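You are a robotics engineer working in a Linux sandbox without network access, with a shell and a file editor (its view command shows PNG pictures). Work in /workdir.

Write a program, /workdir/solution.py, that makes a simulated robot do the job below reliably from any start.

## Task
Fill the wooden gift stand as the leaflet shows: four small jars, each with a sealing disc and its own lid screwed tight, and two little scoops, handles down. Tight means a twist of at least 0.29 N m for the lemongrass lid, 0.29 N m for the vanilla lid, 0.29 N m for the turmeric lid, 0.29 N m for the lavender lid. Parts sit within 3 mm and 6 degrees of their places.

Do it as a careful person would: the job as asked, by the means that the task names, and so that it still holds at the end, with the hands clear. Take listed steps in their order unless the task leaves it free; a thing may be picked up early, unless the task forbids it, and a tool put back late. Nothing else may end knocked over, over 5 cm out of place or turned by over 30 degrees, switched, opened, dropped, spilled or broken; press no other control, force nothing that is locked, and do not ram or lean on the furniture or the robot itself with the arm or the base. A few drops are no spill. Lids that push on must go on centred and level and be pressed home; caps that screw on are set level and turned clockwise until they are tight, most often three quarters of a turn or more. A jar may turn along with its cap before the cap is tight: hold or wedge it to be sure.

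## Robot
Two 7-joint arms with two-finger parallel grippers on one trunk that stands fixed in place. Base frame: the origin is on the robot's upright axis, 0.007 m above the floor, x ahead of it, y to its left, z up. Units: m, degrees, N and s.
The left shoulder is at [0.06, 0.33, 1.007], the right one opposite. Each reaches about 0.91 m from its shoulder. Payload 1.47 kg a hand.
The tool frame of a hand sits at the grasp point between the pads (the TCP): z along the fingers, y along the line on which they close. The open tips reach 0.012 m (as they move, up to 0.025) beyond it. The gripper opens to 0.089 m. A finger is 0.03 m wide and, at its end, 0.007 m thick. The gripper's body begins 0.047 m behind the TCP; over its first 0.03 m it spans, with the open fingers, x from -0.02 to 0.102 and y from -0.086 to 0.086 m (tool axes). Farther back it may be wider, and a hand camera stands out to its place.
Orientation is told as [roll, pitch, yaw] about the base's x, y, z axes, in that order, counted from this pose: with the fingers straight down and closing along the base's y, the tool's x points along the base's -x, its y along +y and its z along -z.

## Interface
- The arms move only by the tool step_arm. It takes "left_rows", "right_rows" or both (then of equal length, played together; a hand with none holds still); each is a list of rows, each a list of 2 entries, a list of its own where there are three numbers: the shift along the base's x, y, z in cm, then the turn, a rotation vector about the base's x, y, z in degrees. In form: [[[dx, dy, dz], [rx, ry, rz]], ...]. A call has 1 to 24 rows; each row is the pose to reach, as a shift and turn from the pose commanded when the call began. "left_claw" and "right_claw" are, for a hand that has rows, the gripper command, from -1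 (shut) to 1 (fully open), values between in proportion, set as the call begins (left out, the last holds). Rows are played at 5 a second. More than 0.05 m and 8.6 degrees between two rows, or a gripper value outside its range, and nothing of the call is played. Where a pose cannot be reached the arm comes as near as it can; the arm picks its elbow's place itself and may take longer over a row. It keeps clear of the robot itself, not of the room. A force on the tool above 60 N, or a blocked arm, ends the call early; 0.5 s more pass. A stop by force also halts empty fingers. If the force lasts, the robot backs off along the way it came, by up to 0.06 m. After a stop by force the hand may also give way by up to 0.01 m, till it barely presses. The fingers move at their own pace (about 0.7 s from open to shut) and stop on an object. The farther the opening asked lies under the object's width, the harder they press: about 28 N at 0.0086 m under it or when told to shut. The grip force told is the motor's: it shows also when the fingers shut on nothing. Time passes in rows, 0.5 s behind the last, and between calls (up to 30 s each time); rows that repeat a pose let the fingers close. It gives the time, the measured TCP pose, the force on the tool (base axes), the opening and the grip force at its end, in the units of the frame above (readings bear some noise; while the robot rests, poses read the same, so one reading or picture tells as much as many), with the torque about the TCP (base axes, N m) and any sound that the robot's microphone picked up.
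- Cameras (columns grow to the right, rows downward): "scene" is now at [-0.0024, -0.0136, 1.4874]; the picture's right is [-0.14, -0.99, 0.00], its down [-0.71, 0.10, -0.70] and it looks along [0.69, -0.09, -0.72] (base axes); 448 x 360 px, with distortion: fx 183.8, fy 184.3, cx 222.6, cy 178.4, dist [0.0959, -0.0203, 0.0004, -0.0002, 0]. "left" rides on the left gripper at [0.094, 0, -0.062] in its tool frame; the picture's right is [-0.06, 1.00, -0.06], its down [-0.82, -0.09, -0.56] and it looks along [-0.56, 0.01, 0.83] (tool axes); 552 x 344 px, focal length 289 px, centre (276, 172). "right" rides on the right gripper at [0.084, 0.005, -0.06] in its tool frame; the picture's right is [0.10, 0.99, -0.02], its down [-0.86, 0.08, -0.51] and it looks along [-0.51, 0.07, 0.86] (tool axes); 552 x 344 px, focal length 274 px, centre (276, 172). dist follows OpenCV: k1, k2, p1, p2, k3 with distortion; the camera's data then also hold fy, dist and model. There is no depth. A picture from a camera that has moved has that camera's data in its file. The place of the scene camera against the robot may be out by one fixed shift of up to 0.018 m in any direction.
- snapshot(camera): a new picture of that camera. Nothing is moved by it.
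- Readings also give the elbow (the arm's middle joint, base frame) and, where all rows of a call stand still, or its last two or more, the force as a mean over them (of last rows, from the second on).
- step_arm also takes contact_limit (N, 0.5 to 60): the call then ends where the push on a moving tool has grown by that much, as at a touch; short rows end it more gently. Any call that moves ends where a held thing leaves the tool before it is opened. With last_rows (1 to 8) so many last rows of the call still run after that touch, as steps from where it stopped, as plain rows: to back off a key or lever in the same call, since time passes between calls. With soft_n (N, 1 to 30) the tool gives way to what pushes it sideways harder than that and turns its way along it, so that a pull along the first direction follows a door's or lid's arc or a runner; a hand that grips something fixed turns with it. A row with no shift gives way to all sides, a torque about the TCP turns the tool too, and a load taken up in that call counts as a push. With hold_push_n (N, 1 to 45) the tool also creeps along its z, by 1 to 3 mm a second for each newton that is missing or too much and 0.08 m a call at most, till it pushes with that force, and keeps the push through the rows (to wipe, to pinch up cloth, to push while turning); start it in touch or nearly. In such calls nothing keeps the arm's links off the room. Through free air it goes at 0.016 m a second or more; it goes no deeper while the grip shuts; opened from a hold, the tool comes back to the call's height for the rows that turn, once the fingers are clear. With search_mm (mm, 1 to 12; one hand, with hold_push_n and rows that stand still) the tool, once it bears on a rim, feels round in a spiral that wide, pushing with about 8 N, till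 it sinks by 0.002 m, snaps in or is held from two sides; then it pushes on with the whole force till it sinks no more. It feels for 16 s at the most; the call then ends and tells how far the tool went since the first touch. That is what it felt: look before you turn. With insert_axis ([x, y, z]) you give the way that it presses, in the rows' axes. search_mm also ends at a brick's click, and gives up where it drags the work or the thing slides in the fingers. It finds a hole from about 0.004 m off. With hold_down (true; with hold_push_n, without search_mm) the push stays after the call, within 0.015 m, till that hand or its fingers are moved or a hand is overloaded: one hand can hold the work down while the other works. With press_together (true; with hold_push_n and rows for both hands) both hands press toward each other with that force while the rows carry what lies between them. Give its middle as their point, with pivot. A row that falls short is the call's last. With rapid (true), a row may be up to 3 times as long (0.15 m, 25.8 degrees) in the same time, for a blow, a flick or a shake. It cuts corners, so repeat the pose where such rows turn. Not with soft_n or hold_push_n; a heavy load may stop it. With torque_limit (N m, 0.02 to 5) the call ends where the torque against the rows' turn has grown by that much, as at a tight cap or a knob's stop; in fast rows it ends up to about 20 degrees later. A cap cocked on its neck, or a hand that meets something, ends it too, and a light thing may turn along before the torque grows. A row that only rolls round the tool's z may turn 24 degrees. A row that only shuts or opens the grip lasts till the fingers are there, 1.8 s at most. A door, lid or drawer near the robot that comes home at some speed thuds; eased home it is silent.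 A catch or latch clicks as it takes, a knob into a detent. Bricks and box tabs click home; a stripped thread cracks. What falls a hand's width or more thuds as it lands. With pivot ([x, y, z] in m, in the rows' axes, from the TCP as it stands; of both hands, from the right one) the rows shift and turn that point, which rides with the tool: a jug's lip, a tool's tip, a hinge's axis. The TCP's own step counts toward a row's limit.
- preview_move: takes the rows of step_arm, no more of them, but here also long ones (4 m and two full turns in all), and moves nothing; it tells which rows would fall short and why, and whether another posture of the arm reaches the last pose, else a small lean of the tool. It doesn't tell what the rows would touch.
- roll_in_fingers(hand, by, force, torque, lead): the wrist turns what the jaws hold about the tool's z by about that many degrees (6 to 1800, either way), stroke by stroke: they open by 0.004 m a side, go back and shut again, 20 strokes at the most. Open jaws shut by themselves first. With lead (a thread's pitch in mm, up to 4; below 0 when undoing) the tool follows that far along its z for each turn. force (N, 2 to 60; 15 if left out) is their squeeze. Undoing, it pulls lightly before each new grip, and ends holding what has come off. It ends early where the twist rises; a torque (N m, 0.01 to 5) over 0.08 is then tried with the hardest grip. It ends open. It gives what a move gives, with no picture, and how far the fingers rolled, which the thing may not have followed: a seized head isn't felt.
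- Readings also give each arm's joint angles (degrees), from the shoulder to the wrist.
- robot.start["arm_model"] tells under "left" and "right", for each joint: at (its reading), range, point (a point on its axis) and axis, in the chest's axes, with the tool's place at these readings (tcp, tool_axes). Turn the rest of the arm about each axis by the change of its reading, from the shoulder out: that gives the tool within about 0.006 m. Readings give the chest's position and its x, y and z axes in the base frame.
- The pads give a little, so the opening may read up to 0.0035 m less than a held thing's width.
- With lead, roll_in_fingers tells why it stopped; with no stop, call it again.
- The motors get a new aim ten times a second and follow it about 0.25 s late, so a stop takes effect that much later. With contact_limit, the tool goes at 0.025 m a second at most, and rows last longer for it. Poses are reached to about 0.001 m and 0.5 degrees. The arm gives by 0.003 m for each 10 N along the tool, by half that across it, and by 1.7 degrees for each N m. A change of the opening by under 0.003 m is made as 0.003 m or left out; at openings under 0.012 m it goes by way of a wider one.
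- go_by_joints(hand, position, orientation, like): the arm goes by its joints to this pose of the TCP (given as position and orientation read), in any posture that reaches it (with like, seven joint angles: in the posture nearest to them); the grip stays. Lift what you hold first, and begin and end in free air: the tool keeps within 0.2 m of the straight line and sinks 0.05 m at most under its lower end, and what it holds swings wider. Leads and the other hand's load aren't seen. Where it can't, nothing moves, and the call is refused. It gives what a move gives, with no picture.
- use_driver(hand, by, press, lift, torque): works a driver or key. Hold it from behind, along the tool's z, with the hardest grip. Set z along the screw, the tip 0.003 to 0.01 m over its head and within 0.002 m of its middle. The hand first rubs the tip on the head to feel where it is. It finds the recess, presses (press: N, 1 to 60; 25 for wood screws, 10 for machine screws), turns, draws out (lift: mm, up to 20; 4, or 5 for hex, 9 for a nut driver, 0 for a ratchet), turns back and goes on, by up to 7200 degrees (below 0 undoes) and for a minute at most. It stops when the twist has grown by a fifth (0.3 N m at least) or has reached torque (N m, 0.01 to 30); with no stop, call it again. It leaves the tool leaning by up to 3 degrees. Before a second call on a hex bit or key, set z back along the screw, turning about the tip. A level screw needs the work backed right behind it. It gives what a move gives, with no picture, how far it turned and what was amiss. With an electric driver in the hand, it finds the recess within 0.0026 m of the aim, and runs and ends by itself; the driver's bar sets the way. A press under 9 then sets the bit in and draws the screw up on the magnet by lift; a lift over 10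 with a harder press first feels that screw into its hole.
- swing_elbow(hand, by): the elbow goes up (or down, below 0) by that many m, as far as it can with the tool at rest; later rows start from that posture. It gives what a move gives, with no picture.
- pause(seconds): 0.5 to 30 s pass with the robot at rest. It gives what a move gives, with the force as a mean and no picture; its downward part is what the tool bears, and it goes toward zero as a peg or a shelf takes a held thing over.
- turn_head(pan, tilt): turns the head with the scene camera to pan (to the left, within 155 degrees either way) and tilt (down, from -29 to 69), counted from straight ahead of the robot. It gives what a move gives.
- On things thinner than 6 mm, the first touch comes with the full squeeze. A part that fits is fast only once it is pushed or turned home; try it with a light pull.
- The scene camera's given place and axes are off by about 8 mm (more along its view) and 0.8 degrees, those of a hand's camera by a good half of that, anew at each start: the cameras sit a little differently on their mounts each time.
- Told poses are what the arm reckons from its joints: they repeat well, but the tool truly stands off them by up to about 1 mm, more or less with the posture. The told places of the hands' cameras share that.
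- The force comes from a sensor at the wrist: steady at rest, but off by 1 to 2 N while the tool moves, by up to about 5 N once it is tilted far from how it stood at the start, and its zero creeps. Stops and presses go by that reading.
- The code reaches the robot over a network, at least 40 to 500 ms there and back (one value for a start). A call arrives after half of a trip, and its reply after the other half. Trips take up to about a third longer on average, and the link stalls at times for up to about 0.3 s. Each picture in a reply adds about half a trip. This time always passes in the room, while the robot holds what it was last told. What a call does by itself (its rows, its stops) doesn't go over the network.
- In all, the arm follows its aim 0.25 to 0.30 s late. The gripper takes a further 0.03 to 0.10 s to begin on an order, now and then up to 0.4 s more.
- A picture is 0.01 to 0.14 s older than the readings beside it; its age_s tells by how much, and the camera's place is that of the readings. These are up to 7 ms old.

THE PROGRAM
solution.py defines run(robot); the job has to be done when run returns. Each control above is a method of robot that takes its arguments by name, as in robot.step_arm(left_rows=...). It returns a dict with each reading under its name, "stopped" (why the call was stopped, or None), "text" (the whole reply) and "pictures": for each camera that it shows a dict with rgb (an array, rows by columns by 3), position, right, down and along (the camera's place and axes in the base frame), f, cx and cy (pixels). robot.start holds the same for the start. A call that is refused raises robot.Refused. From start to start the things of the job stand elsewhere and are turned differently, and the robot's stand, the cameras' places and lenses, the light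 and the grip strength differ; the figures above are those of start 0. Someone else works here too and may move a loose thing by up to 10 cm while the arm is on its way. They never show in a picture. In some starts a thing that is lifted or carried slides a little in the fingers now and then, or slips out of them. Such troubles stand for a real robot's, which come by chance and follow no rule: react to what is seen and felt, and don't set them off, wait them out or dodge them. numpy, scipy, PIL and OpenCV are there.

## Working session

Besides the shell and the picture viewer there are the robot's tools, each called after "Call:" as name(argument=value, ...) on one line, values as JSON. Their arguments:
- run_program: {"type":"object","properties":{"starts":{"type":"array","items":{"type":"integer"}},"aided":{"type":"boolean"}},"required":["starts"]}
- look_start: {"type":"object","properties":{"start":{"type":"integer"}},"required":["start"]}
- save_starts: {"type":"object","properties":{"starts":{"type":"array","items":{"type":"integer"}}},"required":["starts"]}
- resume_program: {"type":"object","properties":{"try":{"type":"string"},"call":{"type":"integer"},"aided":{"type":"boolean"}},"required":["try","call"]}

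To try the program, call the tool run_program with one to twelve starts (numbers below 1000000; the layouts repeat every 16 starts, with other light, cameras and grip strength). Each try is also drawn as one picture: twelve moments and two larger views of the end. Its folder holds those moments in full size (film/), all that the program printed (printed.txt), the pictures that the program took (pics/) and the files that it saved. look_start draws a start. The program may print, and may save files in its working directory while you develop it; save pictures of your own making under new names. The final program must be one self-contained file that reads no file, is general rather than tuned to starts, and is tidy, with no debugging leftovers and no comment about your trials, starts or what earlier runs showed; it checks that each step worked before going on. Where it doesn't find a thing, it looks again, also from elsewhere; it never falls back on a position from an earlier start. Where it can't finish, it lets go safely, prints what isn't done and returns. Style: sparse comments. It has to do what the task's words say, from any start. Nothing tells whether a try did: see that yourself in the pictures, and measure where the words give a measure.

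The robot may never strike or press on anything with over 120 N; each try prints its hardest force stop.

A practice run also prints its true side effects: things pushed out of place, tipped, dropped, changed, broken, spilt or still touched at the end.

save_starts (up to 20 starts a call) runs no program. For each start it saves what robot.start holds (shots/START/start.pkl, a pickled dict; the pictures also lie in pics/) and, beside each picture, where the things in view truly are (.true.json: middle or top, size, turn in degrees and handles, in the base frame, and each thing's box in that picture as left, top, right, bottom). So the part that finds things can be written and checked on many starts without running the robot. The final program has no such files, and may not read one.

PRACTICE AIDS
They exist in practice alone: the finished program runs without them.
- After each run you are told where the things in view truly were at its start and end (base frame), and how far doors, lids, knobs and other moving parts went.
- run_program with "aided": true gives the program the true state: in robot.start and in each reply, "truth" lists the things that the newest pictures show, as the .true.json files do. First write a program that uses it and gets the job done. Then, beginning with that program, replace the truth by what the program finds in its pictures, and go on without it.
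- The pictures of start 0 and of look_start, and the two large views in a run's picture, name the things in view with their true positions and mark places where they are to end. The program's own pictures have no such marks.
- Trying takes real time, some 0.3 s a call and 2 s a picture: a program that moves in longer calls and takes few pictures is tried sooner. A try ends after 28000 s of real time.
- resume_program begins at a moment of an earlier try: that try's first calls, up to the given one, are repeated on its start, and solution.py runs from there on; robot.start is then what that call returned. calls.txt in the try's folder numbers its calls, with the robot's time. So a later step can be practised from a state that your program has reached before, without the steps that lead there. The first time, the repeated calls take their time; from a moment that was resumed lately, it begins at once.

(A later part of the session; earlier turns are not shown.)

View /workdir/tmp/ends_035.png

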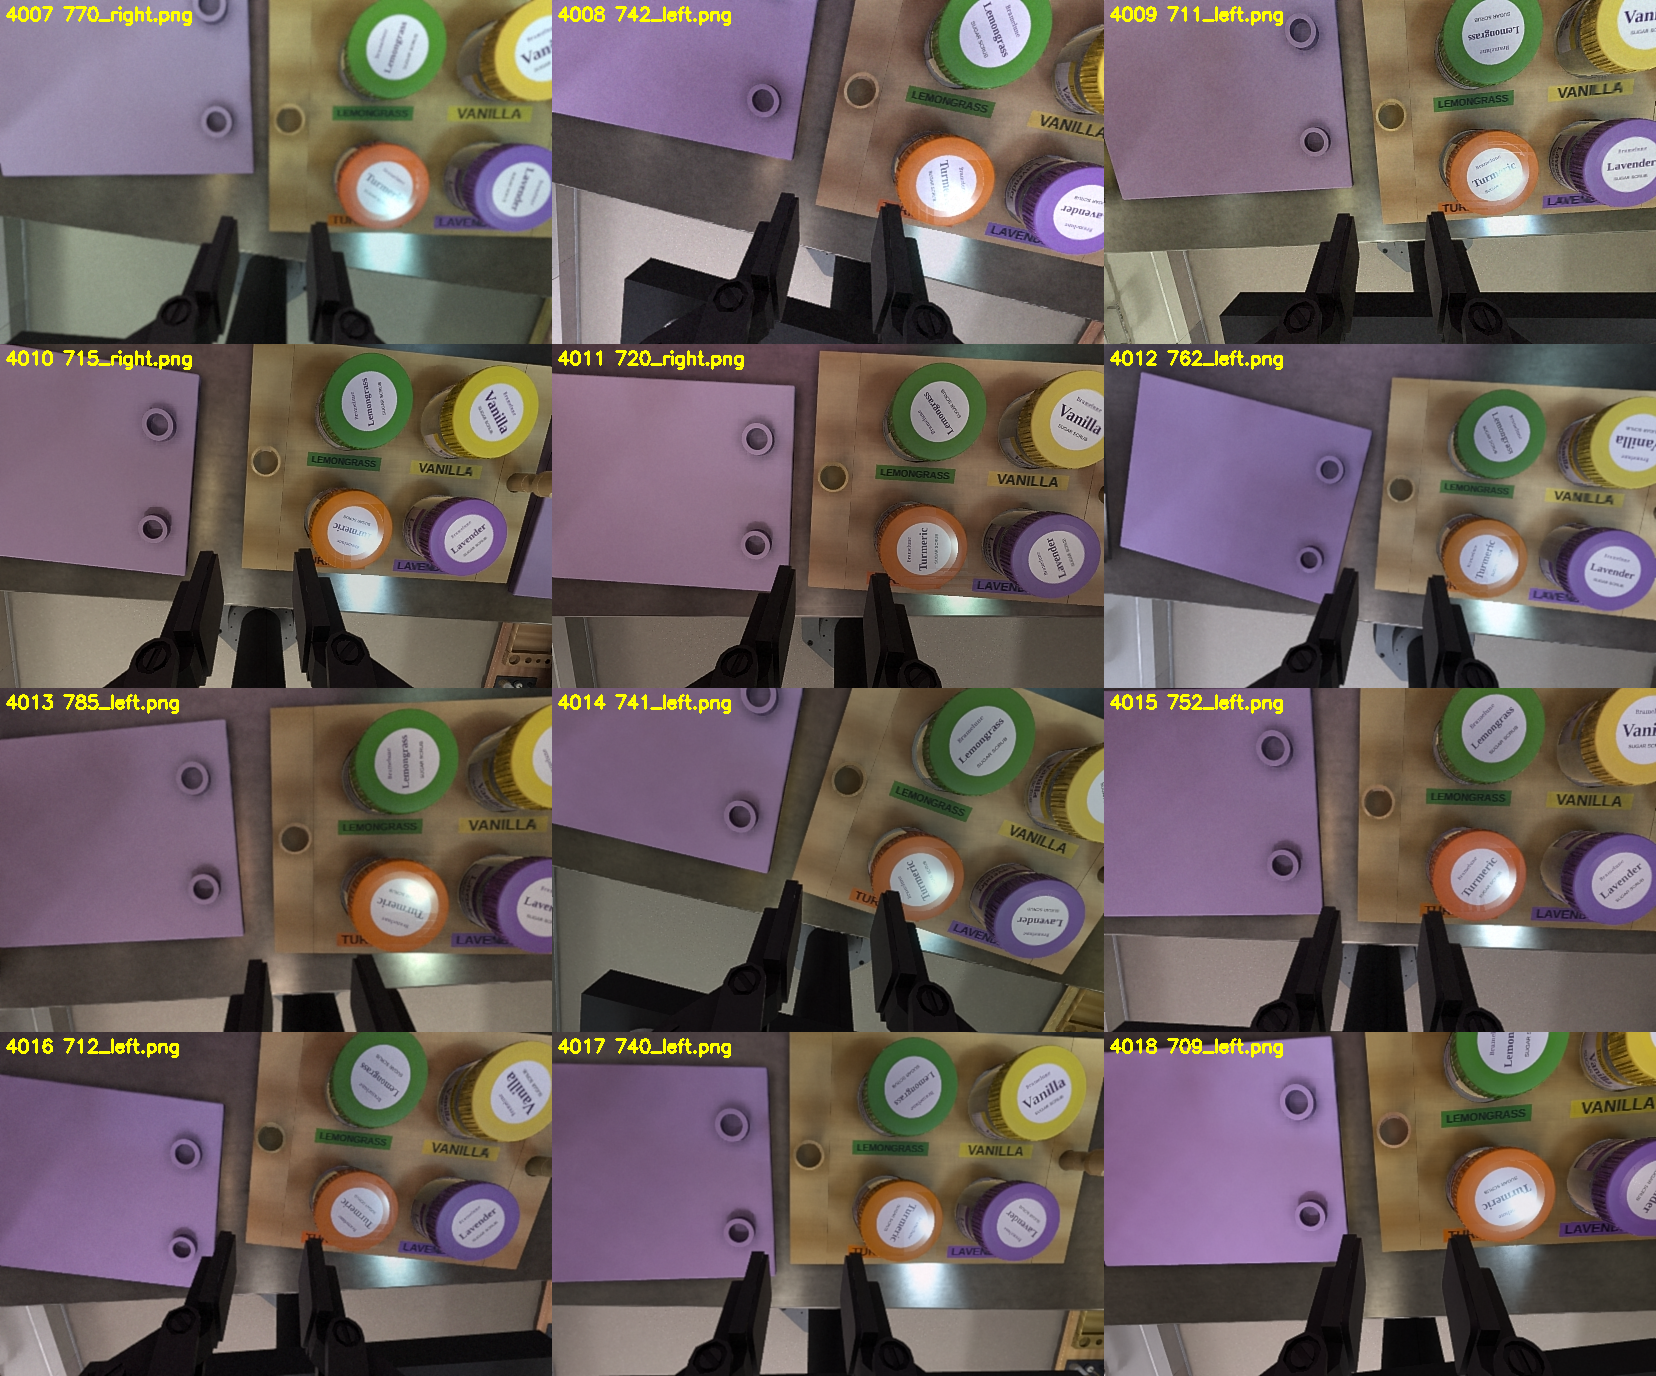

